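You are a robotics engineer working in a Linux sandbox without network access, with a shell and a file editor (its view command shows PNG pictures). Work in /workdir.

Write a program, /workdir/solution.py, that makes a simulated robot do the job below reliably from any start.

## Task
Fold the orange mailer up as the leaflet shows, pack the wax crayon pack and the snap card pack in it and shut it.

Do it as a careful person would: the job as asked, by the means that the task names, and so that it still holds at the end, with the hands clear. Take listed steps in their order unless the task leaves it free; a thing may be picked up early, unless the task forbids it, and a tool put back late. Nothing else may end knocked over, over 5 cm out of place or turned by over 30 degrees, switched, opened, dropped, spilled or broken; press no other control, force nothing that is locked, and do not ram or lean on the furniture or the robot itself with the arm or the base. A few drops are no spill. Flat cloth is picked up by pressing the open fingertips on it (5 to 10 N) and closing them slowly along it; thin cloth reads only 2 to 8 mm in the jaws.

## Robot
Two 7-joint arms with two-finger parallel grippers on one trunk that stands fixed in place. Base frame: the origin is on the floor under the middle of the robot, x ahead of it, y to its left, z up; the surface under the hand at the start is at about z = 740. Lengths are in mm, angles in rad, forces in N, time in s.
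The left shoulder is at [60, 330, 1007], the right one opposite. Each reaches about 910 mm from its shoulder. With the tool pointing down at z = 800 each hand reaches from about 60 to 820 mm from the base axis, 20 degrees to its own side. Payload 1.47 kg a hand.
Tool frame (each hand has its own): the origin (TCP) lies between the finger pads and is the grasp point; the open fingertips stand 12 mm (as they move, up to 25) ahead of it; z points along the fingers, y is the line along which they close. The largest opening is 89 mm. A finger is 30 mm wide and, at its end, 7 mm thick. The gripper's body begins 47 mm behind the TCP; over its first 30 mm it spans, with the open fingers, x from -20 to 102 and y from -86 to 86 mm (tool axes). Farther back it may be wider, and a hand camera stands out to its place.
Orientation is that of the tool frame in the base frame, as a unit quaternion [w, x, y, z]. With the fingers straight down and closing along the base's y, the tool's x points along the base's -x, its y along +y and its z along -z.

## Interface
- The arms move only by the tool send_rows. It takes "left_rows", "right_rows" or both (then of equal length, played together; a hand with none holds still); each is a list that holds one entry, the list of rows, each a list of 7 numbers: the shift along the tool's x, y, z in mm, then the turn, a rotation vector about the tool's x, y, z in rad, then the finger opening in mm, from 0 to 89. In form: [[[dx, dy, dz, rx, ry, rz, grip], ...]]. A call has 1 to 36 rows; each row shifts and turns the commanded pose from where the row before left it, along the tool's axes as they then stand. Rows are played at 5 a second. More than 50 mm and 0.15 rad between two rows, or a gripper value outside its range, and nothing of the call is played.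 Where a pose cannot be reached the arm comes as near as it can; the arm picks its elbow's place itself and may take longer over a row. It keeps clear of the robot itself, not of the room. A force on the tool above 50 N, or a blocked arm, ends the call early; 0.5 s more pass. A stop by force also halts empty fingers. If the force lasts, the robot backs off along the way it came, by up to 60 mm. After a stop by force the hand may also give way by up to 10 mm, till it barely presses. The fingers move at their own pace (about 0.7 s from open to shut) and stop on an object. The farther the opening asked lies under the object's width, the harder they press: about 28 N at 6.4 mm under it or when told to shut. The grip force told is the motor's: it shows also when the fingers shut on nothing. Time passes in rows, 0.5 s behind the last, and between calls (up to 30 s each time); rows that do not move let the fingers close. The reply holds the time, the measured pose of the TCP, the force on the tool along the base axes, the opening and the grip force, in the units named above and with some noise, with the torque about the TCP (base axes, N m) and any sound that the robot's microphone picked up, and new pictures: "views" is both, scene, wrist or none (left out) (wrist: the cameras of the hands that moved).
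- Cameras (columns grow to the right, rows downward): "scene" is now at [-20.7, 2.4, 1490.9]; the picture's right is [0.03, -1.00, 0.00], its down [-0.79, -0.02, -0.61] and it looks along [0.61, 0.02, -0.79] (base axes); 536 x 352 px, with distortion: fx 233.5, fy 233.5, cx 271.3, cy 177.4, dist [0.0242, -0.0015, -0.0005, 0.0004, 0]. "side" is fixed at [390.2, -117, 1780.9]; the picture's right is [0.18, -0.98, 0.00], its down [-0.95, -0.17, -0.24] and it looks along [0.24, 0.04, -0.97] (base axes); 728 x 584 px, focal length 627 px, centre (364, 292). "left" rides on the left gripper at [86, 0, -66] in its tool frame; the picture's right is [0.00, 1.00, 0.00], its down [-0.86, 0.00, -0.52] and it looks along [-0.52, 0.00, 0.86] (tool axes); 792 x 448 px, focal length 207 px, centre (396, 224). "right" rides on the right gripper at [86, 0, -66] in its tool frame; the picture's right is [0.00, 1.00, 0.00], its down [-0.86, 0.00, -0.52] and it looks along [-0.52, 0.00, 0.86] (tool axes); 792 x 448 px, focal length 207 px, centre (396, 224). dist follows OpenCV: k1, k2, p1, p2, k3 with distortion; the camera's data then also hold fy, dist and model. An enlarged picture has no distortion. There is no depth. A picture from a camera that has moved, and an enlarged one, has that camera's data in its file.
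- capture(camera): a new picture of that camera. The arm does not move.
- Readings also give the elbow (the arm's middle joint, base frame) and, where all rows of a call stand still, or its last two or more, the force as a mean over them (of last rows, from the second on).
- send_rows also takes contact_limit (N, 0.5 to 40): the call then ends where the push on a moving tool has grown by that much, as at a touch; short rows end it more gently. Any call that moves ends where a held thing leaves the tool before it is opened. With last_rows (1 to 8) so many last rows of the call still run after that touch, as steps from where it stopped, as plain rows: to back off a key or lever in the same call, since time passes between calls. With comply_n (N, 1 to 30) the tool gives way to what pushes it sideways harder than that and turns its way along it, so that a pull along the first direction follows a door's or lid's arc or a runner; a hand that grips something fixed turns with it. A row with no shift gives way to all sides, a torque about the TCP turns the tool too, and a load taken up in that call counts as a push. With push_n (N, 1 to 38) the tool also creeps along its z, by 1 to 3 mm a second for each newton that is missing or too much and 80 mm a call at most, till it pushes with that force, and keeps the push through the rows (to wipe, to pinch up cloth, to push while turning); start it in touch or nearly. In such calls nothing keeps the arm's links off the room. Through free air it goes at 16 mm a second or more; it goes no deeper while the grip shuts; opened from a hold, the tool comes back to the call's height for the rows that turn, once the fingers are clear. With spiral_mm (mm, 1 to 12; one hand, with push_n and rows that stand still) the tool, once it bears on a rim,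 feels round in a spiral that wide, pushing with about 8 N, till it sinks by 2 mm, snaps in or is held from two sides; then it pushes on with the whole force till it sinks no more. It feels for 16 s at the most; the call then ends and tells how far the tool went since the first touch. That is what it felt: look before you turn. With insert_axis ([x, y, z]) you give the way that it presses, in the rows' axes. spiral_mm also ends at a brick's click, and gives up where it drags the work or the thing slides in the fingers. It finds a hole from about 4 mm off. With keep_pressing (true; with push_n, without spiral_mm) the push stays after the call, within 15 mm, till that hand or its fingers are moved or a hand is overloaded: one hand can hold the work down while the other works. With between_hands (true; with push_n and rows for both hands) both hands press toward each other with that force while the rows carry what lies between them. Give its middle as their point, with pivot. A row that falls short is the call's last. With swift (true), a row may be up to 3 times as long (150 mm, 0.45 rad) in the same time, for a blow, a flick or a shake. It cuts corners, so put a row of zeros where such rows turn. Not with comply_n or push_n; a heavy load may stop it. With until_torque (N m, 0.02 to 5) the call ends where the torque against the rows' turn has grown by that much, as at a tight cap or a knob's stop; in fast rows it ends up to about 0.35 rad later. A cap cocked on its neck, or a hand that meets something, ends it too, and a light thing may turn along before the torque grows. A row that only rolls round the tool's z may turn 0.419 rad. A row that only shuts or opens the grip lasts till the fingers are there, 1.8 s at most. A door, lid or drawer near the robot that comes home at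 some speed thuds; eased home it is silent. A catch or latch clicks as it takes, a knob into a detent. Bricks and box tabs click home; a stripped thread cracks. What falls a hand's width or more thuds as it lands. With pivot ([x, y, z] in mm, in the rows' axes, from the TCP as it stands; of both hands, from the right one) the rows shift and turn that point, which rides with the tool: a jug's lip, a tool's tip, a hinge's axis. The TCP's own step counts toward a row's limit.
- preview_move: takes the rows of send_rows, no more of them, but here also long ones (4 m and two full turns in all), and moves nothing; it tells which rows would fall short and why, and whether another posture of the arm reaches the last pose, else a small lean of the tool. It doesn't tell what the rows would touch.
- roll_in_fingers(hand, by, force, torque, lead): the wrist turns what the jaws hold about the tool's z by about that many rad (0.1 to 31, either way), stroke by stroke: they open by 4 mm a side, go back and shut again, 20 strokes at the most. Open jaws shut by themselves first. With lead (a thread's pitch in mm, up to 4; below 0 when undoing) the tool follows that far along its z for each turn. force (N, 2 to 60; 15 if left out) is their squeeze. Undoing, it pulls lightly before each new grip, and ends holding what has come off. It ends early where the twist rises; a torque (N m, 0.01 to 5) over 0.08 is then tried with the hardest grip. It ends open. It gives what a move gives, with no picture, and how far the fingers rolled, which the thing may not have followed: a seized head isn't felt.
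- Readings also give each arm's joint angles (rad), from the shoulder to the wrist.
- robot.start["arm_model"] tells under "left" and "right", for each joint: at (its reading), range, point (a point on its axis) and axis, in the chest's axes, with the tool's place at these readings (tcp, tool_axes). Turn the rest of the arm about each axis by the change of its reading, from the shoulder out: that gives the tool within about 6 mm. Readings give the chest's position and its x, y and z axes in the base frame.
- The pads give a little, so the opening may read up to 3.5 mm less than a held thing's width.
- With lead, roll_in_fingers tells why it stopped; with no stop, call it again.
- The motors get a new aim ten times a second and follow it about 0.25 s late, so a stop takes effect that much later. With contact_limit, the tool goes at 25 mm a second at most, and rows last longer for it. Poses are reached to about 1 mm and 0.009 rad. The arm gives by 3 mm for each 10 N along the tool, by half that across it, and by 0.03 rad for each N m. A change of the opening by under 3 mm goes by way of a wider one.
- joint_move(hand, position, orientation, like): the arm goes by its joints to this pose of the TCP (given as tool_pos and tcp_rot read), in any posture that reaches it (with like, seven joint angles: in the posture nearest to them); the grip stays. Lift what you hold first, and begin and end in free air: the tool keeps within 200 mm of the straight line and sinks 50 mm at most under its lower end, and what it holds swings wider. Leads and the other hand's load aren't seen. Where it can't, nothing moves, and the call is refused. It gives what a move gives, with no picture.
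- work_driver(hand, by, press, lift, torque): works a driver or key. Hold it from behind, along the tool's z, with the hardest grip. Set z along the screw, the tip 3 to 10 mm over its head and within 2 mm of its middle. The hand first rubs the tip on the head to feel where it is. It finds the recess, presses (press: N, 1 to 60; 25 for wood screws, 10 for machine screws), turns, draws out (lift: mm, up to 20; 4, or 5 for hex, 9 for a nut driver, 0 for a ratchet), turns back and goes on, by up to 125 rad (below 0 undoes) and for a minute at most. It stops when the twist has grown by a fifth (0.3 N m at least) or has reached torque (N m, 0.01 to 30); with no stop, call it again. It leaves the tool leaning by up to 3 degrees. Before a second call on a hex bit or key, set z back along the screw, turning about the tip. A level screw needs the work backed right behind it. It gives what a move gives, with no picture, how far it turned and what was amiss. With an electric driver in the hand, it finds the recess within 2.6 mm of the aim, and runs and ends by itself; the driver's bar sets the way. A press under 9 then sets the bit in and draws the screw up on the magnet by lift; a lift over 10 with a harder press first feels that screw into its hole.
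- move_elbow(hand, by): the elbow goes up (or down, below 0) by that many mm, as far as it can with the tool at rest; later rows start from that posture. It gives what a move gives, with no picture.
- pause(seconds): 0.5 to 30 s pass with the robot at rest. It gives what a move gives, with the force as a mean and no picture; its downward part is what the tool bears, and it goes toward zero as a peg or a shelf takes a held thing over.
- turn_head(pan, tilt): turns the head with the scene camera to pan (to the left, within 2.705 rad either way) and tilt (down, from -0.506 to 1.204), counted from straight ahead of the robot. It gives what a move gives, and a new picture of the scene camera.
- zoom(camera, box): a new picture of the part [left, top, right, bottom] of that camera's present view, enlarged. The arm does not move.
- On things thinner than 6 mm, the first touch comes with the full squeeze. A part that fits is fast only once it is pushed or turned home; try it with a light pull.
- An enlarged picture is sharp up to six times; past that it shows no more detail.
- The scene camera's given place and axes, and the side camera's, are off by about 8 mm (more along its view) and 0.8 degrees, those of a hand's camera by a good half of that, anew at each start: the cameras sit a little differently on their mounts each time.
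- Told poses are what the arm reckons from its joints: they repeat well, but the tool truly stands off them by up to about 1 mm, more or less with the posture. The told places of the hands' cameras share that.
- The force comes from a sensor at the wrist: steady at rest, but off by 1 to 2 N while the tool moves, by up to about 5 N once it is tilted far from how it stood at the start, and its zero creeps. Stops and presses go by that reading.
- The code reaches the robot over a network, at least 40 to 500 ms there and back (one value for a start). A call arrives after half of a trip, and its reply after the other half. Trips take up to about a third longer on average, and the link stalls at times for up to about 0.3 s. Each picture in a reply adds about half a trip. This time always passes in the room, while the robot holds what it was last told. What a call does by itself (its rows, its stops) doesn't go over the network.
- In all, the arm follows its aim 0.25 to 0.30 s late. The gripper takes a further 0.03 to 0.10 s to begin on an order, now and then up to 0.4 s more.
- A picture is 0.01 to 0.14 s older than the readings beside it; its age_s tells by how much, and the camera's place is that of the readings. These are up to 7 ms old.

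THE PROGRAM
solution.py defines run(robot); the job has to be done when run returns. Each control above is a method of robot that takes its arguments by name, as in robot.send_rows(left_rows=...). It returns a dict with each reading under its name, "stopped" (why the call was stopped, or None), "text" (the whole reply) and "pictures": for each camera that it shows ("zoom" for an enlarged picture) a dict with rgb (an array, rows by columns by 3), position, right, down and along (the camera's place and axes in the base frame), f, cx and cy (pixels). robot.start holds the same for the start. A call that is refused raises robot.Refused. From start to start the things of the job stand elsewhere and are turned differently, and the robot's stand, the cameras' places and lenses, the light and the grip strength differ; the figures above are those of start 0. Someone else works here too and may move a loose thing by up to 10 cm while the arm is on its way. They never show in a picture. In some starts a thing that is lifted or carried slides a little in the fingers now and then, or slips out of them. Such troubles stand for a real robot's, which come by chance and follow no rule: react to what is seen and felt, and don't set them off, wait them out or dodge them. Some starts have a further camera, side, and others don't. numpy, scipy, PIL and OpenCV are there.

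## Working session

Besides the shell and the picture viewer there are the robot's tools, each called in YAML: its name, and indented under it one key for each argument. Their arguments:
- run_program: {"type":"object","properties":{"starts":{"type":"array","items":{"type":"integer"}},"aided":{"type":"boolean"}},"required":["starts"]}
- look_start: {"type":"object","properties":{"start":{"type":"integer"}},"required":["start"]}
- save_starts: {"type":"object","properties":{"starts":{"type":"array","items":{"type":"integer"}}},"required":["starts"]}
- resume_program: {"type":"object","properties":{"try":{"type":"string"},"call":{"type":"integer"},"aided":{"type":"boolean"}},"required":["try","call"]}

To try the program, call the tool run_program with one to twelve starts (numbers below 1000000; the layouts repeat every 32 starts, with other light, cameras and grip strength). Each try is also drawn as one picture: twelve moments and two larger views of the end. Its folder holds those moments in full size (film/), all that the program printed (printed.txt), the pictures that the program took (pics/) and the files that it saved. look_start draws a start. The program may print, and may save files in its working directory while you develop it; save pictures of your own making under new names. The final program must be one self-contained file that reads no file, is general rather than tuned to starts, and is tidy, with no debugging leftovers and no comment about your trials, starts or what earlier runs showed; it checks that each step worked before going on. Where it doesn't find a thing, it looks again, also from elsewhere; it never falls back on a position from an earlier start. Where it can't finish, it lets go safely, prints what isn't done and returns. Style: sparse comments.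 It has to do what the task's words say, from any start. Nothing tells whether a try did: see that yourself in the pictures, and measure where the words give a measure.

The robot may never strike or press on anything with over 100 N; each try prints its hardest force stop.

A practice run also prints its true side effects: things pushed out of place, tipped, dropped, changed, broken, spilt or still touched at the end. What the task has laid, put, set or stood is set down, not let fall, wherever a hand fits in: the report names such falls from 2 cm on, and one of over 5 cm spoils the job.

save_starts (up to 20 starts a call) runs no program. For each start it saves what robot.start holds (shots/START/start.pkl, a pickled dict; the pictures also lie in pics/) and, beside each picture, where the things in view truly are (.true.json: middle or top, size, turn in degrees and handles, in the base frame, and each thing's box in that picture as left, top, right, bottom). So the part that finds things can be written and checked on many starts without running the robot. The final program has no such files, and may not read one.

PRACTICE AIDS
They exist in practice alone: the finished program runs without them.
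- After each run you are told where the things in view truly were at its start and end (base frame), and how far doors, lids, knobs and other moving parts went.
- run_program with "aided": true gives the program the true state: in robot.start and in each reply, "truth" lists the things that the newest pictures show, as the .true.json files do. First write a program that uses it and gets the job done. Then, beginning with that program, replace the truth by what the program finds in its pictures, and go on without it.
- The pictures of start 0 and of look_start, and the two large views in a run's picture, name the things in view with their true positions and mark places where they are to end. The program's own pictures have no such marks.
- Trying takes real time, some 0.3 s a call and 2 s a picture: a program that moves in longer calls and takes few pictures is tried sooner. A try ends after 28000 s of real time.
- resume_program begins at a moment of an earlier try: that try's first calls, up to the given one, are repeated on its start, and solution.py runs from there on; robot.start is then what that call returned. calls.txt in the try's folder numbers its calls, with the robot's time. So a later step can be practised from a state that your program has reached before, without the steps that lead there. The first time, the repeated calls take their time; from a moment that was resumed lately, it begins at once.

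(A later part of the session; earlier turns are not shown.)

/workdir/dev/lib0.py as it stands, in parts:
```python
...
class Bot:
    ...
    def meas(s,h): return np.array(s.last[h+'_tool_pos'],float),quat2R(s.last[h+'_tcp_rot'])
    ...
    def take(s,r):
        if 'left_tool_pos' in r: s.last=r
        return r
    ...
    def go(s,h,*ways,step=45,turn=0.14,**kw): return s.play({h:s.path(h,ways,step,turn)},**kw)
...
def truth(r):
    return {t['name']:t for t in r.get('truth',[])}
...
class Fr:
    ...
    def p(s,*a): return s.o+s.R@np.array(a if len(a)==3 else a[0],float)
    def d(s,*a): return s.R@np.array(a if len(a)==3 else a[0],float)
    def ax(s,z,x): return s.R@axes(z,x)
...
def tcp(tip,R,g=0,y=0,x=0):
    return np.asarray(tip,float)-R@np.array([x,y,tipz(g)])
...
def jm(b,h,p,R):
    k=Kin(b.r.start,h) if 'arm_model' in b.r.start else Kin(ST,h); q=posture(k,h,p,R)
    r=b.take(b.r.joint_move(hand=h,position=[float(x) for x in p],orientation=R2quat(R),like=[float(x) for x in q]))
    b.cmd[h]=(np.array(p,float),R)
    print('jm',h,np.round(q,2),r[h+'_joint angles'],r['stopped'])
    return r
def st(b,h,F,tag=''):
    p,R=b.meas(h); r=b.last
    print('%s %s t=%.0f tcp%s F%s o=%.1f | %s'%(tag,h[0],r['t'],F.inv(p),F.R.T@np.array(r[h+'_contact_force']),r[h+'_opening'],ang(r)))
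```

run_program:
  starts: [16]
  aided: true

```text
start 16: the program crashed; ended at 10 s after 6 calls; force stops 0; side effects: gift mailer is still touched; picture: runs/009_start16/film.png
truly, at the start (base frame, mm): orange mailer middle [456.0, 112.0, 741.0], turned -96.0 degrees; wax crayon pack middle [617.0, 381.0, 749.0], turned 65.0 degrees; orange mailer inside top [460.0, 112.0, 743.0], turned -96.0 degrees; snap card pack middle [570.0, -372.0, 749.0], turned 159.0 degrees; orange mailer left wall top middle [473.0, 271.0, 741.0], turned to 0.0 degrees (shut 90.0, open 0.0); orange mailer left inner wall middle [476.0, 305.0, 741.0], turned to 0.0 degrees (shut 90.0, open 0.0); orange mailer left outer wall middle [469.0, 237.0, 741.0], turned to -0.0 degrees (shut 90.0, open 0.0); orange mailer left front ear middle [382.0, 236.0, 741.0], turned to -0.0 degrees (shut 90.0, open 0.0); orange mailer left back ear middle [554.0, 218.0, 741.0], turned to 0.0 degrees (shut 90.0, open 0.0); orange mailer right inner wall middle [436.0, -81.0, 741.0], turned to 0.0 degrees (shut 90.0, open 0.0); orange mailer right wall top middle [440.0, -47.0, 741.0], turned to 0.0 degrees (shut 90.0, open 0.0); orange mailer right outer wall middle [443.0, -12.0, 741.0], turned to -0.0 degrees (shut 90.0, open 0.0); orange mailer right back ear middle [530.0, -11.0, 741.0], turned to 0.0 degrees (shut 90.0, open 0.0); orange mailer right front ear middle [358.0, 7.0, 741.0], turned to -0.0 degrees (shut 90.0, open 0.0); orange mailer front wall middle [369.0, 121.0, 741.0], turned to -0.0 degrees (shut 90.0, open 0.0); orange mailer back wall middle [544.0, 103.0, 741.0], turned to -0.0 degrees (shut 90.0, open 0.0)
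truly, at the end (base frame, mm): orange mailer middle [456.0, 112.0, 741.0], turned -96.0 degrees; wax crayon pack middle [617.0, 381.0, 749.0], turned 65.0 degrees; orange mailer inside top [460.0, 112.0, 743.0], turned -96.0 degrees; snap card pack middle [570.0, -372.0, 749.0], turned 159.0 degrees; orange mailer left outer wall middle [469.0, 236.0, 741.0], turned to 0.0 degrees (shut 90.0, open 0.0); orange mailer left front ear middle [382.0, 236.0, 741.0], turned to 0.0 degrees (shut 90.0, open 0.0); orange mailer left wall top middle [473.0, 271.0, 742.0], turned to -0.0 degrees (shut 90.0, open 0.0); orange mailer front wall middle [369.0, 121.0, 741.0], turned to 0.0 degrees (shut 90.0, open 0.0); orange mailer left back ear middle [554.0, 217.0, 741.0], turned to 0.0 degrees (shut 90.0, open 0.0); orange mailer left inner wall middle [477.0, 305.0, 742.0], turned to -0.0 degrees (shut 90.0, open 0.0); orange mailer back wall middle [544.0, 103.0, 741.0], turned to 0.0 degrees (shut 90.0, open 0.0); orange mailer left lid wing middle [641.0, 199.0, 741.0], turned to 0.0 degrees (shut 90.0, open 0.0); orange mailer right outer wall middle [443.0, -12.0, 741.0], turned to 0.0 degrees (shut 90.0, open 0.0); orange mailer right front ear middle [358.0, 7.0, 742.0], turned to 0.0 degrees (shut 90.0, open 0.0); orange mailer lid middle [630.0, 94.0, 742.0], turned to -0.0 degrees (shut 90.0, open 0.0); orange mailer right back ear middle [531.0, -11.0, 742.0], turned to -0.0 degrees (shut 90.0, open 0.0)
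truly, parts that move: orange mailer left wall top turns from 90 (shut) to 0 (open) degrees: 0 at the start, 0 to 0 on the way, -0 at the end; orange mailer left inner wall turns from 90 (shut) to 0 (open) degrees: 0 at the start, 0 to 0 on the way, -0 at the end; orange mailer left outer wall turns from 90 (shut) to 0 (open) degrees: -0 at the start, -0 to -0 on the way, 0 at the end; orange mailer left front ear turns from 90 (shut) to 0 (open) degrees: -0 at the start, -0 to -0 on the way, 0 at the end; orange mailer left back ear turns from 90 (shut) to 0 (open) degrees: 0 at the start, 0 to 0 on the way, 0 at the end; orange mailer right inner wall turns from 90 (shut) to 0 (open) degrees: 0 at the start, 0 to 0 on the way, 0 at the end; orange mailer right wall top turns from 90 (shut) to 0 (open) degrees: 0 at the start, 0 to 0 on the way, 0 at the end; orange mailer right outer wall turns from 90 (shut) to 0 (open) degrees: -0 at the start, -0 to -0 on the way, 0 at the end
jm left [ 0.1  0.2 -0.1  2.   0.6  1.4 -0.5] [0.082, 0.213, -0.058, 2.039, 0.602, 1.435, -0.466] None
STOP stopped in row 7 (left hand): the force on the tool changed by as much as was asked; the commanded pose now lies on the row's line, as far along as the tool got
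touch l t=9 tcp[-73.9 -15.6  27.6] F[ 1.5 -0.2  2.4] o=0.0 | [456.0, 112.0, 741.0] y-96.0 t0 | 
press l t=9 tcp[-74.2 -15.6  25.9] F[ 0.6 -2.3 12.4] o=0.0 | [456.0, 112.0, 741.0] y-96.0 t0 | 
Traceback (most recent call last):
  File "solution.py", line 136, in run
    jm(b,'right',*arc(5,100)[:2])
    ~~^^^^^^^^^^^^^^^^^^^^^^^^^^^
  File "solution.py", line 116, in jm
    r=b.take(b.r.joint_move(hand=h,position=[float(x) for x in p],orientation=R2quat(R),like=[float(x) for x in q]))
             ~~~~~~~~~~~~~~^^^^^^^^^^^^^^^^^^^^^^^^^^^^^^^^^^^^^^^^^^^^^^^^^^^^^^^^^^^^^^^^^^^^^^^^^^^^^^^^^^^^^^^^
Refused: it found no way there; nothing moved
```

```bash
cd /workdir; cat > dev/e4.py <<'E'
def run(robot):
    b=Bot(robot); t0=time.time(); side=robot.start['pictures']['side']
    m=truth(robot.start)['orange mailer']; F=Fr(m['centre'],np.radians(m['yaw']))
    Rl=F.ax([0.8,-0.5,-1],[0,1,0]); 
    b.go('right',([420,-250,1030],))
    jm(b,'left',tcp(F.p(-60,-25,150),Rl,0),Rl)
    b.go('left',(tcp(F.p(-60,-25,25),Rl,0),None,0))
    r=b.go('left',(tcp(F.p(-60,-25,-5),Rl,0),),step=3,contact_limit=4); st(b,'left',F,'touch')
    r=b.go('left',(b.cmd['left'][0]-[0,0,6],)); st(b,'left',F,'press')
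    g=30; s=np.radians(45)
    zt=np.array([0,np.cos(s),-np.sin(s)]); R=F.ax(zt,[1,0,0]); ys=-np.sign(R[2,1])*g/2
    def at(v,z): return tcp(F.p(60,v,z),R,g,y=ys),R,g
    def arc(a):
        a=np.radians(a); w=np.array([0,-np.cos(a),np.sin(a)]); n=np.array([0,-np.sin(a),-np.cos(a)])
        P=np.array([0,-57,1.3])+1.3*n+(62*w+9*zt if a<s else 53*w)
        return at(P[1],P[2])
    jm(b,'right',*at(-140,80)[:2])
    b.go('right',at(-140,80),at(-135,-12),at(-114,-12))
    r=b.take(robot.pause(seconds=1)); st(b,'right',F,'  zero'); T0=np.array(r['right_ft_torque']); F0=np.array(r['right_contact_force'])
    def tq():
        r=b.last; p=b.meas('right')[0]; T=np.array(r['right_ft_torque'])-T0+np.cross((p-F.p(0,-57,1))/1000,np.array(r['right_contact_force'])-F0)
        print('     T %.3f'%(T@F.d(1,0,0)))
    a0=0
    for a1 in (10,20,40,20,60,45,30,60,95,80,65,50,90,120,100,80,60):
        r=b.go('right',*[arc(a) for a in np.linspace(a0,a1,int(abs(a1-a0)/8)+2)[1:]]); st(b,'right',F,'fold %d'%a1); a0=a1;tq()
    r=robot.capture(camera='right')
    r=b.take(robot.pause(seconds=5)); st(b,'right',F,'  later')
    print(time.time()-t0)
E
cat dev/lib0.py dev/e4.py > solution.py
```

```text
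(no output)
```

run_program:
  starts: [16]
  aided: true

```text
start 16: the program ran to its end; ended at 41 s after 27 calls; force stops 0; side effects: gift mailer is still touched; picture: runs/010_start16/film.png
truly, at the start (base frame, mm): orange mailer middle [456.0, 112.0, 741.0], turned -96.0 degrees; wax crayon pack middle [617.0, 381.0, 749.0], turned 65.0 degrees; orange mailer inside top [460.0, 112.0, 743.0], turned -96.0 degrees; snap card pack middle [570.0, -372.0, 749.0], turned 159.0 degrees; orange mailer left wall top middle [473.0, 271.0, 741.0], turned to 0.0 degrees (shut 90.0, open 0.0); orange mailer left inner wall middle [476.0, 305.0, 741.0], turned to 0.0 degrees (shut 90.0, open 0.0); orange mailer left outer wall middle [469.0, 237.0, 741.0], turned to -0.0 degrees (shut 90.0, open 0.0); orange mailer left front ear middle [382.0, 236.0, 741.0], turned to -0.0 degrees (shut 90.0, open 0.0); orange mailer left back ear middle [554.0, 218.0, 741.0], turned to 0.0 degrees (shut 90.0, open 0.0); orange mailer right inner wall middle [436.0, -81.0, 741.0], turned to 0.0 degrees (shut 90.0, open 0.0); orange mailer right wall top middle [440.0, -47.0, 741.0], turned to 0.0 degrees (shut 90.0, open 0.0); orange mailer right outer wall middle [443.0, -12.0, 741.0], turned to -0.0 degrees (shut 90.0, open 0.0); orange mailer right back ear middle [530.0, -11.0, 741.0], turned to 0.0 degrees (shut 90.0, open 0.0); orange mailer right front ear middle [358.0, 7.0, 741.0], turned to -0.0 degrees (shut 90.0, open 0.0); orange mailer front wall middle [369.0, 121.0, 741.0], turned to -0.0 degrees (shut 90.0, open 0.0); orange mailer back wall middle [544.0, 103.0, 741.0], turned to -0.0 degrees (shut 90.0, open 0.0)
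truly, at the end (base frame, mm): orange mailer middle [475.0, 115.0, 741.0], turned -85.0 degrees; wax crayon pack middle [617.0, 381.0, 749.0], turned 65.0 degrees; orange mailer inside top [479.0, 115.0, 743.0], turned -85.0 degrees; snap card pack middle [570.0, -372.0, 749.0], turned 159.0 degrees; orange mailer left outer wall middle [464.0, 239.0, 742.0], turned to 0.2 degrees (shut 90.0, open 0.0); orange mailer left front ear middle [382.0, 222.0, 757.0], turned to 0.5 degrees (shut 90.0, open 0.0); orange mailer front wall middle [391.0, 108.0, 757.0], turned to 29.5 degrees (shut 90.0, open 0.0); orange mailer left wall top middle [461.0, 274.0, 742.0], turned to -0.0 degrees (shut 90.0, open 0.0); orange mailer right front ear middle [402.0, -7.0, 756.0], turned to -0.0 degrees (shut 90.0, open 0.0); orange mailer left back ear middle [551.0, 237.0, 742.0], turned to 1.2 degrees (shut 90.0, open 0.0); orange mailer left inner wall middle [458.0, 308.0, 742.0], turned to -0.0 degrees (shut 90.0, open 0.0); orange mailer back wall middle [562.0, 123.0, 741.0], turned to 0.0 degrees (shut 90.0, open 0.0); orange mailer right outer wall middle [486.0, -10.0, 742.0], turned to 0.0 degrees (shut 90.0, open 0.0); orange mailer right wall top middle [489.0, -44.0, 742.0], turned to 0.0 degrees (shut 90.0, open 0.0); orange mailer left lid wing middle [640.0, 235.0, 742.0], turned to 1.2 degrees (shut 90.0, open 0.0); orange mailer right inner wall middle [492.0, -79.0, 742.0], turned to 0.0 degrees (shut 90.0, open 0.0)
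truly, parts that move: orange mailer left wall top turns from 90 (shut) to 0 (open) degrees: 0 at the start, 0 to 0 on the way, -0 at the end; orange mailer left inner wall turns from 90 (shut) to 0 (open) degrees: 0 at the start, 0 to 0 on the way, -0 at the end; orange mailer left outer wall turns from 90 (shut) to 0 (open) degrees: -0 at the start, -0 to 2.2 on the way, 0.2 at the end; orange mailer left front ear turns from 90 (shut) to 0 (open) degrees: -0 at the start, -0 to 0.5 on the way, 0.5 at the end; orange mailer left back ear turns from 90 (shut) to 0 (open) degrees: 0 at the start, 0 to 2 on the way, 1.2 at the end; orange mailer right inner wall turns from 90 (shut) to 0 (open) degrees: 0 at the start, 0 to 0 on the way, 0 at the end; orange mailer right wall top turns from 90 (shut) to 0 (open) degrees: 0 at the start, 0 to 0 on the way, 0 at the end; orange mailer right outer wall turns from 90 (shut) to 0 (open) degrees: -0 at the start, -0 to 0.1 on the way, 0 at the end
1.112, 0.176, 0.194, 2.328, -1.155, 0.904, -2.424] None
  zero r t=14 tcp[  60.  -121.4   16.1] F[0.3 0.1 0.2] o=29.6 | [456.0, 112.0, 741.0] y-96.0 t0 | 
fold 10 r t=16 tcp[  60.8 -119.4   31.9] F[ 0.5 -0.7 -1.9] o=29.9 | [457.0, 112.0, 741.0] y-96.0 t0 | FW=8
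     T 0.073
fold 20 r t=16 tcp[  60.6 -117.4   41.6] F[ 2.  -2.1 -2.8] o=30.4 | [457.0, 112.0, 743.0] y-96.0 t1 | FW=14 LBE=1 LW=1 LO=1
     T 0.189
fold 40 r t=18 tcp[  60.7 -107.1   60.9] F[ 1.4 -2.5 -3. ] o=30.4 | [460.0, 112.0, 745.0] y-95.0 t2 | FW=31 LBE=2 LW=2 LO=2
     T 0.271
fold 20 r t=19 tcp[  59.7 -116.    43.8] F[ 0.3 -0.3 -0.6] o=29.6 | [460.0, 112.0, 741.0] y-95.0 t0 | FW=18 LBE=1 LW=1 LO=1
     T 0.052
fold 60 r t=21 tcp[ 60.7 -93.4  73.9] F[ 1.9 -3.1 -2. ] o=30.4 | [463.0, 112.0, 742.0] y-93.0 t0 | FW=48 LBE=1 LW=1 LO=1
     T 0.221
fold 45 r t=22 tcp[  60.4 -102.9   65.3] F[ 0.7 -0.3 -1.8] o=29.9 | [462.0, 113.0, 741.0] y-93.0 t0 | FW=38 LBE=1 LW=1 LO=1
     T 0.053
fold 30 r t=23 tcp[  60.2 -112.4   53. ] F[ 0.1 -0.3  0.1] o=29.6 | [462.0, 113.0, 741.0] y-93.0 t0 | FW=23 LBE=1 LW=1 LO=1
     T -0.006
fold 60 r t=24 tcp[ 62.1 -92.5  73.6] F[ 2.  -3.5 -1.1] o=30.4 | [465.0, 113.0, 741.0] y-91.0 t0 | FW=47 LBE=1 LW=1
     T 0.226
fold 95 r t=26 tcp[ 61.4 -62.1  82.1] F[ 2.4 -3.7  0.1] o=30.4 | [475.0, 115.0, 741.0] y-85.0 t0 | FW=64 LBE=1 LW=1
     T 0.201
fold 80 r t=27 tcp[ 59.5 -73.7  82.2] F[0.6 0.2 0.3] o=29.6 | [475.0, 115.0, 741.0] y-85.0 t0 | FW=30 LBE=1 LW=1
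     T -0.037
fold 65 r t=28 tcp[ 60.6 -87.3  77.2] F[0.3 0.1 0.2] o=29.6 | [475.0, 115.0, 741.0] y-85.0 t0 | FW=30 LBE=1 LW=1
     T -0.032
fold 50 r t=29 tcp[ 59.8 -99.5  69.7] F[0.4 0.2 0.5] o=29.6 | [475.0, 115.0, 741.0] y-85.0 t0 | FW=30 LBE=1 LW=1
     T -0.072
fold 90 r t=30 tcp[ 59.8 -65.5  82.5] F[0.1 0.  0.3] o=29.6 | [475.0, 115.0, 741.0] y-85.0 t0 | FW=30 LBE=1 LW=1
     T 0.000
fold 120 r t=32 tcp[ 59.6 -38.6  76.4] F[ 0.1 -0.2  0.6] o=29.6 | [475.0, 115.0, 741.0] y-85.0 t0 | FW=30 LBE=1
     T 0.020
fold 100 r t=33 tcp[ 60.4 -56.6  81.9] F[0.3 0.  0.1] o=29.6 | [475.0, 115.0, 741.0] y-85.0 t0 | FW=30 LBE=1 LW=1
     T 0.006
fold 80 r t=34 tcp[ 59.9 -74.5  81.4] F[0.3 0.  0.3] o=29.6 | [475.0, 115.0, 741.0] y-85.0 t0 | FW=30 LBE=1 LW=1
     T -0.016
fold 60 r t=35 tcp[ 60.3 -91.5  75.4] F[0.4 0.  0.3] o=29.6 | [475.0, 115.0, 741.0] y-85.0 t0 | FW=30 LBE=1 LW=1
     T -0.020
  later r t=41 tcp[ 60.3 -91.6  75.5] F[ 0.3 -0.2  0.1] o=29.6 | [475.0, 115.0, 741.0] y-85.0 t0 | FW=30 LBE=1 LW=1
71.68315243721008
```

```bash
cd /workdir; cat > dev/e4.py <<'E'
def run(robot):
    b=Bot(robot); t0=time.time(); side=robot.start['pictures']['side']
    m=truth(robot.start)['orange mailer']; F=Fr(m['centre'],np.radians(m['yaw']))
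    Rl=F.ax([0.0,-0.6,-1],[-1,0,0]); 
    b.go('right',([420,-250,1030],))
    jm(b,'left',tcp(F.p(25,22,150),Rl,0),Rl)
    b.go('left',(tcp(F.p(25,22,15),Rl,0),None,0))
    r=b.go('left',(tcp(F.p(25,22,-5),Rl,0),),step=3,contact_limit=4); st(b,'left',F,'touch')
    r=b.go('left',(b.cmd['left'][0]-[0,0,12],)); st(b,'left',F,'press')
    g=0; s=np.radians(45)
    zt=np.array([0,np.cos(s),-np.sin(s)]); R=F.ax(zt,[1,0,0]); ys=np.sign(R[2,1])*6
    def at(v,z,ys=ys): return tcp(F.p(28,v,z),R,g,y=ys),R,g
    def arc(a):
        a=np.radians(a); w=np.array([0,-np.cos(a),np.sin(a)]); n=np.array([0,-np.sin(a),-np.cos(a)])
        P=np.array([0,-57,1.3])+1.3*n+(62*w+7*zt if a<s else 46*w)
        return at(P[1],P[2],ys if a<s+np.pi/2 else -ys)
    jm(b,'right',*at(-140,80)[:2])
    b.go('right',at(-140,80),at(-135,-12),at(-114,-12))
    r=b.take(robot.pause(seconds=1)); st(b,'right',F,'  zero'); T0=np.array(r['right_ft_torque']); F0=np.array(r['right_contact_force'])
    def tq():
        r=b.last; p=b.meas('right')[0]; T=np.array(r['right_ft_torque'])-T0+np.cross((p-F.p(0,-57,1))/1000,np.array(r['right_contact_force'])-F0)
        return 'T %.3f'%(T@F.d(1,0,0))
    a0=0
    for a1 in (40,60,95,75,44,95,125,100,60,125,150,120,90,60):
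        r=b.go('right',*[arc(a) for a in np.linspace(a0,a1,int(abs(a1-a0)/8)+2)[1:]]); st(b,'right',F,'fold %d '%a1+tq()); a0=a1
        if a1==150: st(b,'left',F)
    r=b.take(robot.pause(seconds=5)); st(b,'right',F,'  later')
    print(time.time()-t0)
E
cat dev/lib0.py dev/e4.py > solution.py
```

```text
(no output)
```

run_program:
  starts: [16]
  aided: true

```text
start 16: the program ran to its end; ended at 44 s after 23 calls; force stops 0; side effects: gift mailer is still touched; picture: runs/011_start16/film.png
truly, at the start (base frame, mm): orange mailer middle [456.0, 112.0, 741.0], turned -96.0 degrees; wax crayon pack middle [617.0, 381.0, 749.0], turned 65.0 degrees; orange mailer inside top [460.0, 112.0, 743.0], turned -96.0 degrees; snap card pack middle [570.0, -372.0, 749.0], turned 159.0 degrees; orange mailer left wall top middle [473.0, 271.0, 741.0], turned to 0.0 degrees (shut 90.0, open 0.0); orange mailer left inner wall middle [476.0, 305.0, 741.0], turned to 0.0 degrees (shut 90.0, open 0.0); orange mailer left outer wall middle [469.0, 237.0, 741.0], turned to -0.0 degrees (shut 90.0, open 0.0); orange mailer left front ear middle [382.0, 236.0, 741.0], turned to -0.0 degrees (shut 90.0, open 0.0); orange mailer left back ear middle [554.0, 218.0, 741.0], turned to 0.0 degrees (shut 90.0, open 0.0); orange mailer right inner wall middle [436.0, -81.0, 741.0], turned to 0.0 degrees (shut 90.0, open 0.0); orange mailer right wall top middle [440.0, -47.0, 741.0], turned to 0.0 degrees (shut 90.0, open 0.0); orange mailer right outer wall middle [443.0, -12.0, 741.0], turned to -0.0 degrees (shut 90.0, open 0.0); orange mailer right back ear middle [530.0, -11.0, 741.0], turned to 0.0 degrees (shut 90.0, open 0.0); orange mailer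 right front ear middle [358.0, 7.0, 741.0], turned to -0.0 degrees (shut 90.0, open 0.0); orange mailer front wall middle [369.0, 121.0, 741.0], turned to -0.0 degrees (shut 90.0, open 0.0); orange mailer back wall middle [544.0, 103.0, 741.0], turned to -0.0 degrees (shut 90.0, open 0.0)
truly, at the end (base frame, mm): orange mailer middle [462.0, 111.0, 741.0], turned -96.0 degrees; wax crayon pack middle [617.0, 381.0, 749.0], turned 65.0 degrees; orange mailer inside top [466.0, 111.0, 743.0], turned -96.0 degrees; snap card pack middle [570.0, -372.0, 749.0], turned 159.0 degrees; orange mailer front wall middle [395.0, 119.0, 771.0], turned to 70.3 degrees (shut 90.0, open 0.0); orange mailer back wall middle [549.0, 101.0, 742.0], turned to 0.0 degrees (shut 90.0, open 0.0); orange mailer right front ear middle [382.0, 5.0, 770.0], turned to -1.0 degrees (shut 90.0, open 0.0); orange mailer right back ear middle [535.0, -13.0, 742.0], turned to 0.0 degrees (shut 90.0, open 0.0); orange mailer right outer wall middle [448.0, -13.0, 742.0], turned to 0.1 degrees (shut 90.0, open 0.0); orange mailer right wall top middle [444.0, -48.0, 742.0], turned to -0.0 degrees (shut 90.0, open 0.0); orange mailer lid middle [635.0, 92.0, 742.0], turned to -0.0 degrees (shut 90.0, open 0.0); orange mailer left back ear middle [561.0, 216.0, 742.0], turned to 0.2 degrees (shut 90.0, open 0.0); orange mailer left front ear middle [408.0, 233.0, 770.0], turned to -1.0 degrees (shut 90.0, open 0.0); orange mailer left outer wall middle [476.0, 236.0, 742.0], turned to 0.0 degrees (shut 90.0, open 0.0); orange mailer right lid wing middle [624.0, -13.0, 742.0], turned to 0.0 degrees (shut 90.0, open 0.0); orange mailer right inner wall middle [440.0, -82.0, 742.0], turned to -0.0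 degrees (shut 90.0, open 0.0)
truly, parts that move: orange mailer left wall top turns from 90 (shut) to 0 (open) degrees: 0 at the start, 0 to 0 on the way, 0 at the end; orange mailer left inner wall turns from 90 (shut) to 0 (open) degrees: 0 at the start, 0 to 0 on the way, 0 at the end; orange mailer left outer wall turns from 90 (shut) to 0 (open) degrees: -0 at the start, -0 to 0.1 on the way, 0 at the end; orange mailer left front ear turns from 90 (shut) to 0 (open) degrees: -0 at the start, -7.2 to -0 on the way, -1 at the end; orange mailer left back ear turns from 90 (shut) to 0 (open) degrees: 0 at the start, 0 to 0.2 on the way, 0.2 at the end; orange mailer right inner wall turns from 90 (shut) to 0 (open) degrees: 0 at the start, 0 to 0 on the way, -0 at the end; orange mailer right wall top turns from 90 (shut) to 0 (open) degrees: 0 at the start, 0 to 0 on the way, -0 at the end; orange mailer right outer wall turns from 90 (shut) to 0 (open) degrees: -0 at the start, -0 to 0.7 on the way, 0.1 at the end
 stopped in row 6 (left hand): the force on the tool changed by as much as was asked; the commanded pose now lies on the row's line, as far along as the tool got
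touch l t=10 tcp[25.  34.6 26.2] F[ 0.5 -0.6  0.7] o=0.0 | [456.0, 112.0, 741.0] y-96.0 t0 | 
press l t=11 tcp[25.5 36.2 24.3] F[-2.4 -7.  22. ] o=0.0 | [457.0, 112.0, 741.0] y-96.0 t0 | 
jm right [ 1.2  0.3  0.1  2.2 -1.1  0.9 -2.4] [1.159, 0.295, 0.201, 2.213, -1.143, 0.953, -2.402] None
  zero r t=17 tcp[  28.4 -135.9    0.8] F[ 0.4 -0.5 -0.4] o=0.0 | [458.0, 111.0, 741.0] y-96.0 t0 | FW=1
fold 40 T 0.194 r t=18 tcp[  28.2 -122.3   47.3] F[ 0.4 -1.6 -3.5] o=0.0 | [458.0, 111.0, 742.0] y-96.0 t1 | BW=1 FW=42
fold 60 T 0.196 r t=20 tcp[  25.7 -108.    56.5] F[ 1.4 -8.6  5.1] o=0.0 | [461.0, 111.0, 741.0] y-96.0 t0 | FW=52 RO=1
fold 95 T 0.204 r t=21 tcp[ 25.1 -77.5  66.9] F[ 1.5 -4.   9.5] o=0.0 | [461.0, 111.0, 741.0] y-96.0 t0 | FW=86 RO=1
fold 75 T 0.056 r t=22 tcp[ 24.9 -92.7  63.7] F[ 0.3 -3.8  6.7] o=0.0 | [461.0, 111.0, 741.0] y-96.0 t0 | FW=72 RO=1
fold 44 T -0.026 r t=24 tcp[  28.2 -119.    52.1] F[0.5 0.1 0.1] o=0.0 | [461.0, 111.0, 741.0] y-96.0 t0 | FW=42 RO=1
fold 95 T 0.245 r t=26 tcp[ 25.5 -78.2  66.9] F[ 2.6 -4.4 12.1] o=0.0 | [462.0, 111.0, 741.0] y-96.0 t0 | FW=85 RO=1
fold 125 T 0.196 r t=27 tcp[ 26.9 -55.4  54.3] F[ 0.5 -3.2  3.4] o=0.0 | [462.0, 111.0, 741.0] y-96.0 t0 | FW=114 RO=1
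fold 100 T 0.012 r t=29 tcp[ 28.2 -72.9  59.2] F[-0.  -1.5  0.2] o=0.0 | [462.0, 111.0, 741.0] y-96.0 t0 | FW=91 RO=1
fold 60 T -0.089 r t=30 tcp[  28.2 -103.6   53.1] F[0.1 0.  0.4] o=0.0 | [462.0, 111.0, 741.0] y-96.0 t0 | FW=59 RO=1
fold 125 T 0.173 r t=33 tcp[ 27.6 -54.6  54.1] F[ 0.4 -2.8  3.4] o=0.0 | [462.0, 111.0, 741.0] y-96.0 t0 | FW=115 RO=1
fold 150 T 0.480 r t=34 tcp[ 27.3 -33.8  50.3] F[ 2.7 -6.3  7.6] o=0.0 | [462.0, 111.0, 741.0] y-96.0 t0 | FW=139 LFE=-7 RFE=-7
 l t=34 tcp[25.9 39.8 24.8] F[-0.4  0.7 17.9] o=0.0 | [462.0, 111.0, 741.0] y-96.0 t0 | FW=139 LFE=-7 RFE=-7
fold 120 T 0.036 r t=36 tcp[ 28.5 -57.9  54.4] F[-0.1 -1.3  1. ] o=0.0 | [462.0, 111.0, 741.0] y-96.0 t0 | FW=111 LFE=-1 RFE=-1
fold 90 T -0.030 r t=37 tcp[ 28.  -80.3  59.8] F[ 0.4 -0.6  0.1] o=0.0 | [462.0, 111.0, 741.0] y-96.0 t0 | FW=83 LFE=-1 RFE=-1
fold 60 T -0.094 r t=38 tcp[  28.3 -103.7   52.7] F[0.2 0.1 0.4] o=0.0 | [462.0, 111.0, 741.0] y-96.0 t0 | FW=70 LFE=-1 RFE=-1
  later r t=44 tcp[  28.2 -103.5   52.7] F[ 0.1 -0.2  0. ] o=0.0 | [462.0, 111.0, 741.0] y-96.0 t0 | FW=70 LFE=-1 RFE=-1
61.589414834976196
```

```bash
cd /workdir; tail -8 runs/011_start16/calls.txt; cat > dev/e5.py <<'E'
def run(robot):
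    import os
    print(os.getcwd(), list(robot.start.keys()))
    b=Bot(robot); t0=time.time()
    F=Fr([462,111],np.radians(-96))
    g=0; s=np.radians(45)
    zt=np.array([0,np.cos(s),-np.sin(s)]); R=F.ax(zt,[1,0,0]); ys=np.sign(R[2,1])*6
    b.grip['left']=b.grip['right']=0
    def at(v,z,ys=ys): return tcp(F.p(28,v,z),R,g,y=ys),R,g
    def arc(a):
        a=np.radians(a); w=np.array([0,-np.cos(a),np.sin(a)]); n=np.array([0,-np.sin(a),-np.cos(a)])
        P=np.array([0,-57,1.3])+1.3*n+(62*w+7*zt if a<s else 42*w)
        return at(P[1],P[2],ys if a<s+np.pi/2 else -ys)
    a0=60
    for a1,w in ((100,0),(135,20),(60,0),(135,0),(145,0),(155,0),(165,0),(175,0),(60,0)):
        r=b.go('right',*[arc(a) for a in np.linspace(a0,a1,int(abs(a1-a0)/8)+2)[1:]]); st(b,'right',F,'fold %d '%a1); a0=a1
        if w: r=b.take(robot.pause(seconds=w)); st(b,'right',F,'  later')
    r=b.take(robot.pause(seconds=2)); st(b,'right',F,'  later')
    print(time.time()-t0)
E
cat dev/lib0.py dev/e5.py > solution.py
```

```text
16 28.6 s send_rows
17 30.4 s send_rows
18 32.8 s send_rows
19 34.1 s send_rows
20 35.5 s send_rows
21 36.9 s send_rows
22 38.3 s send_rows
23 43.9 s pause
```

resume_program:
  try: "011_start16"
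  call: 22
  aided: true

```text
start 16: the program ran to its end; ended at 78 s after 11 calls; force stops 0; side effects: gift mailer is still touched; picture: runs/012_start16/film.png
truly, at the start (base frame, mm): orange mailer middle [456.0, 112.0, 741.0], turned -96.0 degrees; wax crayon pack middle [617.0, 381.0, 749.0], turned 65.0 degrees; orange mailer inside top [460.0, 112.0, 743.0], turned -96.0 degrees; snap card pack middle [570.0, -372.0, 749.0], turned 159.0 degrees; orange mailer left wall top middle [473.0, 271.0, 741.0], turned to 0.0 degrees (shut 90.0, open 0.0); orange mailer left inner wall middle [476.0, 305.0, 741.0], turned to 0.0 degrees (shut 90.0, open 0.0); orange mailer left outer wall middle [469.0, 237.0, 741.0], turned to -0.0 degrees (shut 90.0, open 0.0); orange mailer left front ear middle [382.0, 236.0, 741.0], turned to -0.0 degrees (shut 90.0, open 0.0); orange mailer left back ear middle [554.0, 218.0, 741.0], turned to 0.0 degrees (shut 90.0, open 0.0); orange mailer right inner wall middle [436.0, -81.0, 741.0], turned to 0.0 degrees (shut 90.0, open 0.0); orange mailer right wall top middle [440.0, -47.0, 741.0], turned to 0.0 degrees (shut 90.0, open 0.0); orange mailer right outer wall middle [443.0, -12.0, 741.0], turned to -0.0 degrees (shut 90.0, open 0.0); orange mailer right back ear middle [530.0, -11.0, 741.0], turned to 0.0 degrees (shut 90.0, open 0.0); orange mailer right front ear middle [358.0, 7.0, 741.0], turned to -0.0 degrees (shut 90.0, open 0.0); orange mailer front wall middle [369.0, 121.0, 741.0], turned to -0.0 degrees (shut 90.0, open 0.0); orange mailer back wall middle [544.0, 103.0, 741.0], turned to -0.0 degrees (shut 90.0, open 0.0)
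truly, at the end (base frame, mm): orange mailer middle [462.0, 111.0, 741.0], turned -96.0 degrees; wax crayon pack middle [617.0, 381.0, 749.0], turned 65.0 degrees; orange mailer inside top [466.0, 111.0, 743.0], turned -96.0 degrees; snap card pack middle [570.0, -372.0, 749.0], turned 159.0 degrees; orange mailer front wall middle [405.0, 118.0, 773.0], turned to 88.2 degrees (shut 90.0, open 0.0); orange mailer back wall middle [550.0, 101.0, 742.0], turned to 0.0 degrees (shut 90.0, open 0.0); orange mailer right front ear middle [378.0, 10.0, 771.0], turned to -35.6 degrees (shut 90.0, open 0.0); orange mailer right back ear middle [535.0, -13.0, 742.0], turned to 0.0 degrees (shut 90.0, open 0.0); orange mailer right outer wall middle [448.0, -13.0, 742.0], turned to 0.1 degrees (shut 90.0, open 0.0); orange mailer right wall top middle [444.0, -47.0, 742.0], turned to -0.0 degrees (shut 90.0, open 0.0); orange mailer left front ear middle [403.0, 229.0, 771.0], turned to -35.6 degrees (shut 90.0, open 0.0); orange mailer lid middle [635.0, 92.0, 742.0], turned to -0.0 degrees (shut 90.0, open 0.0); orange mailer left back ear middle [561.0, 216.0, 742.0], turned to 0.2 degrees (shut 90.0, open 0.0); orange mailer left outer wall middle [476.0, 236.0, 742.0], turned to 0.0 degrees (shut 90.0, open 0.0); orange mailer right lid wing middle [624.0, -13.0, 742.0], turned to 0.0 degrees (shut 90.0, open 0.0); orange mailer right inner wall middle [440.0, -82.0, 742.0], turned to -0.0 degrees (shut 90.0, open 0.0)
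truly, parts that move: orange mailer left wall top turns from 90 (shut) to 0 (open) degrees: 0 at the start, 0 to 0 on the way, 0 at the end; orange mailer left inner wall turns from 90 (shut) to 0 (open) degrees: 0 at the start, 0 to 0 on the way, 0 at the end; orange mailer left outer wall turns from 90 (shut) to 0 (open) degrees: -0 at the start, -0 to 0.1 on the way, 0 at the end; orange mailer left front ear turns from 90 (shut) to 0 (open) degrees: -0 at the start, -75 to -0 on the way, -35.6 at the end; orange mailer left back ear turns from 90 (shut) to 0 (open) degrees: 0 at the start, 0 to 0.2 on the way, 0.2 at the end; orange mailer right inner wall turns from 90 (shut) to 0 (open) degrees: 0 at the start, 0 to 0 on the way, -0 at the end; orange mailer right wall top turns from 90 (shut) to 0 (open) degrees: 0 at the start, 0 to 0 on the way, -0 at the end; orange mailer right outer wall turns from 90 (shut) to 0 (open) degrees: -0 at the start, -0 to 0.7 on the way, 0.1 at the end
/workdir/runs/012_start16 ['stopped', 'text', 't', 'left_tool_pos', 'left_tcp_rot', 'left_contact_force', 'left_ft_torque', 'left_opening', 'left_grasp_force', 'left_joint angles', 'left_elbow', 'right_tool_pos', 'right_tcp_rot', 'right_contact_force', 'right_ft_torque', 'right_opening', 'right_grasp_force', 'right_joint angles', 'right_elbow', "right joints allow a turn about the tool's z of", 'chest position', 'chest axes', 'head pan, tilt', 'truth', 'pictures', 'arm_model']
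fold 100  r t=40 tcp[ 27.7 -72.1  56.7] F[-0.4 -1.9 -0.1] o=0.0 | [462.0, 111.0, 741.0] y-96.0 t0 | FW=100 LFE=-1 RFE=-1
fold 135  r t=42 tcp[ 28.4 -42.   54.2] F[ 0.1 -3.2  1.1] o=0.0 | [462.0, 111.0, 741.0] y-96.0 t0 | FW=134 LFE=-1 RFE=-1
  later r t=62 tcp[ 28.4 -41.6  54.5] F[ 0.3 -2.7  1.1] o=0.0 | [462.0, 111.0, 741.0] y-96.0 t0 | FW=134 LFE=-1 RFE=-1
fold 60  r t=65 tcp[  28.2 -100.4   50.6] F[0.2 0.1 0.5] o=0.0 | [462.0, 111.0, 741.0] y-96.0 t0 | FW=78 LFE=-1 RFE=-1
fold 135  r t=68 tcp[ 28.1 -41.4  53.9] F[ 1.  -3.   1.7] o=0.0 | [462.0, 111.0, 741.0] y-96.0 t0 | FW=135 LFE=-1 RFE=-1
fold 145  r t=68 tcp[ 27.9 -38.8  50.8] F[ 3.7 -6.4  6.6] o=0.0 | [462.0, 111.0, 741.0] y-96.0 t0 | FW=139 LFE=-8 RFE=-8
fold 155  r t=70 tcp[ 28.  -35.8  47.5] F[ 6.5 -9.1 12.3] o=0.0 | [462.0, 111.0, 741.0] y-96.0 t0 | FW=144 LFE=-20 RFE=-20
fold 165  r t=70 tcp[ 27.8 -33.3  43.9] F[  8.6 -10.5  17.6] o=0.0 | [462.0, 111.0, 741.0] y-96.0 t0 | FW=150 LFE=-37 RFE=-37
fold 175  r t=71 tcp[ 27.9 -29.7  36.4] F[ 7.7 -8.8 17.7] o=0.0 | [462.0, 111.0, 741.0] y-96.0 t0 | FW=160 LFE=-75 RFE=-75
fold 60  r t=75 tcp[  28.  -100.1   50.4] F[0.3 0.3 0.3] o=0.0 | [462.0, 111.0, 741.0] y-96.0 t0 | FW=88 LFE=-36 RFE=-36
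  later r t=78 tcp[ 27.8 -99.8  50.7] F[0.5 0.3 0.3] o=0.0 | [462.0, 111.0, 741.0] y-96.0 t0 | FW=88 LFE=-36 RFE=-36
82.06501770019531
```

```bash
cd /workdir; ls runs dev; cat dev/lib0.py | wc -l; tail -5 runs/012_start16/calls.txt
```

```text
dev:
e1.py
e2.py
e3.py
e4.py
e5.py
lib0.py
util.py

runs:
003_start0
004_start1
005_start15
006_start15
007_start15
008_start16
009_start16
010_start16
011_start16
012_start16
122
29 69.5 s send_rows
30 70.5 s send_rows
31 71.4 s send_rows
32 75.0 s send_rows
33 77.6 s pause
```

```bash
cd /workdir; cat >> dev/lib0.py <<'E'
def true_frame(r):
    T=truth(r); m=T['orange mailer']; yaw=np.radians(m['yaw']); c=np.array(m['centre'][:2],float)
    return Fr(c,yaw)
def hold(b,h,F,u,v,R,g=0,N=22,far=True):
    if far:
        jm(b,h,tcp(F.p(u,v,150),R,g),R)
    b.go(h,(tcp(F.p(u,v,60),R,g),R,g),(tcp(F.p(u,v,14),R,g),))
    b.go(h,(tcp(F.p(u,v,-5),R,g),),step=3,contact_limit=3)
    for i in range(3):
        f=np.array(b.last[h+'_contact_force']); d=np.array([0.25*f[0],0.25*f[1],-0.4*(N-f[2])])
        if i and abs(N-f[2])<4 and np.hypot(*f[:2])<2: break
        b.go(h,(b.cmd[h][0]+d,))
    st(b,h,F,'hold')
E
cat > dev/e6.py <<'E'
def run(robot):
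    b=Bot(robot); t0=time.time(); F=true_frame(robot.start); print(time.time())
    yaw=round(np.degrees(F.yaw)); g,tilt,over={-100:(0,0,2.5),-89:(30,4,2.5),-88:(0,8,2.5)}[yaw]
    print('params',g,tilt,over)
    b.go('right',([420,-300,1000],))
    hold(b,'left',F,0,0,F.ax([0.6,0,-1],[0,1,0]))
    for name,E,d,L in (('side',(223.5,0),(-1,0),130),('front',(30,-119),(0,1),62)):
        d=np.array([*d,0.]); E=np.array([*E,0.]); th=np.radians(tilt); Z=np.array([0,0,1.])
        side=np.cross(d,Z); side*=1 if side@[1,1,0]>0 else -1
        R=F.ax(d*np.sin(th)-Z*np.cos(th),side); sg=np.sign(R[:,1]@F.d(d)); y=sg*6 if g==0 else -sg*g/2
        at=lambda P:tcp(F.p(P),R,g,y=y)
        jm(b,'right',at(E-8*d+100*Z),R)
        b.go('right',(at(E-8*d+50*Z),R,g),(at(E-8*d+8*Z),))
        b.go('right',(at(E-8*d-5*Z),),step=2,contact_limit=2); st(b,'right',F,'touch')
        b.go('right',(b.cmd['right'][0]-[0,0,0.5],))
        b.go('right',(b.cmd['right'][0]+F.d(d)*16,),step=2,contact_limit=4); st(b,'right',F,'edge')
        b.go('right',(b.cmd['right'][0]+F.d(d)*1,)); st(b,'right',F,'edge+')
        p0=b.cmd['right'][0]
        for a0,a1 in ((0,6),(6,15),(15,30)):
            b.go('right',*[(p0+F.d(d*L*(1-np.cos(a))+Z*L*np.sin(a)),) for a in np.radians(np.linspace(a0,a1,5)[1:])]); st(b,'right',F,'up %d'%a1)
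        b.go('right',(b.cmd['right'][0]-F.d(d)*25,),(b.cmd['right'][0]-F.d(d)*25+80*Z,)); st(b,'right',F,'off')
    print(time.time()-t0)
E
cat dev/lib0.py dev/e6.py > solution.py
```

```text
(no output)
```

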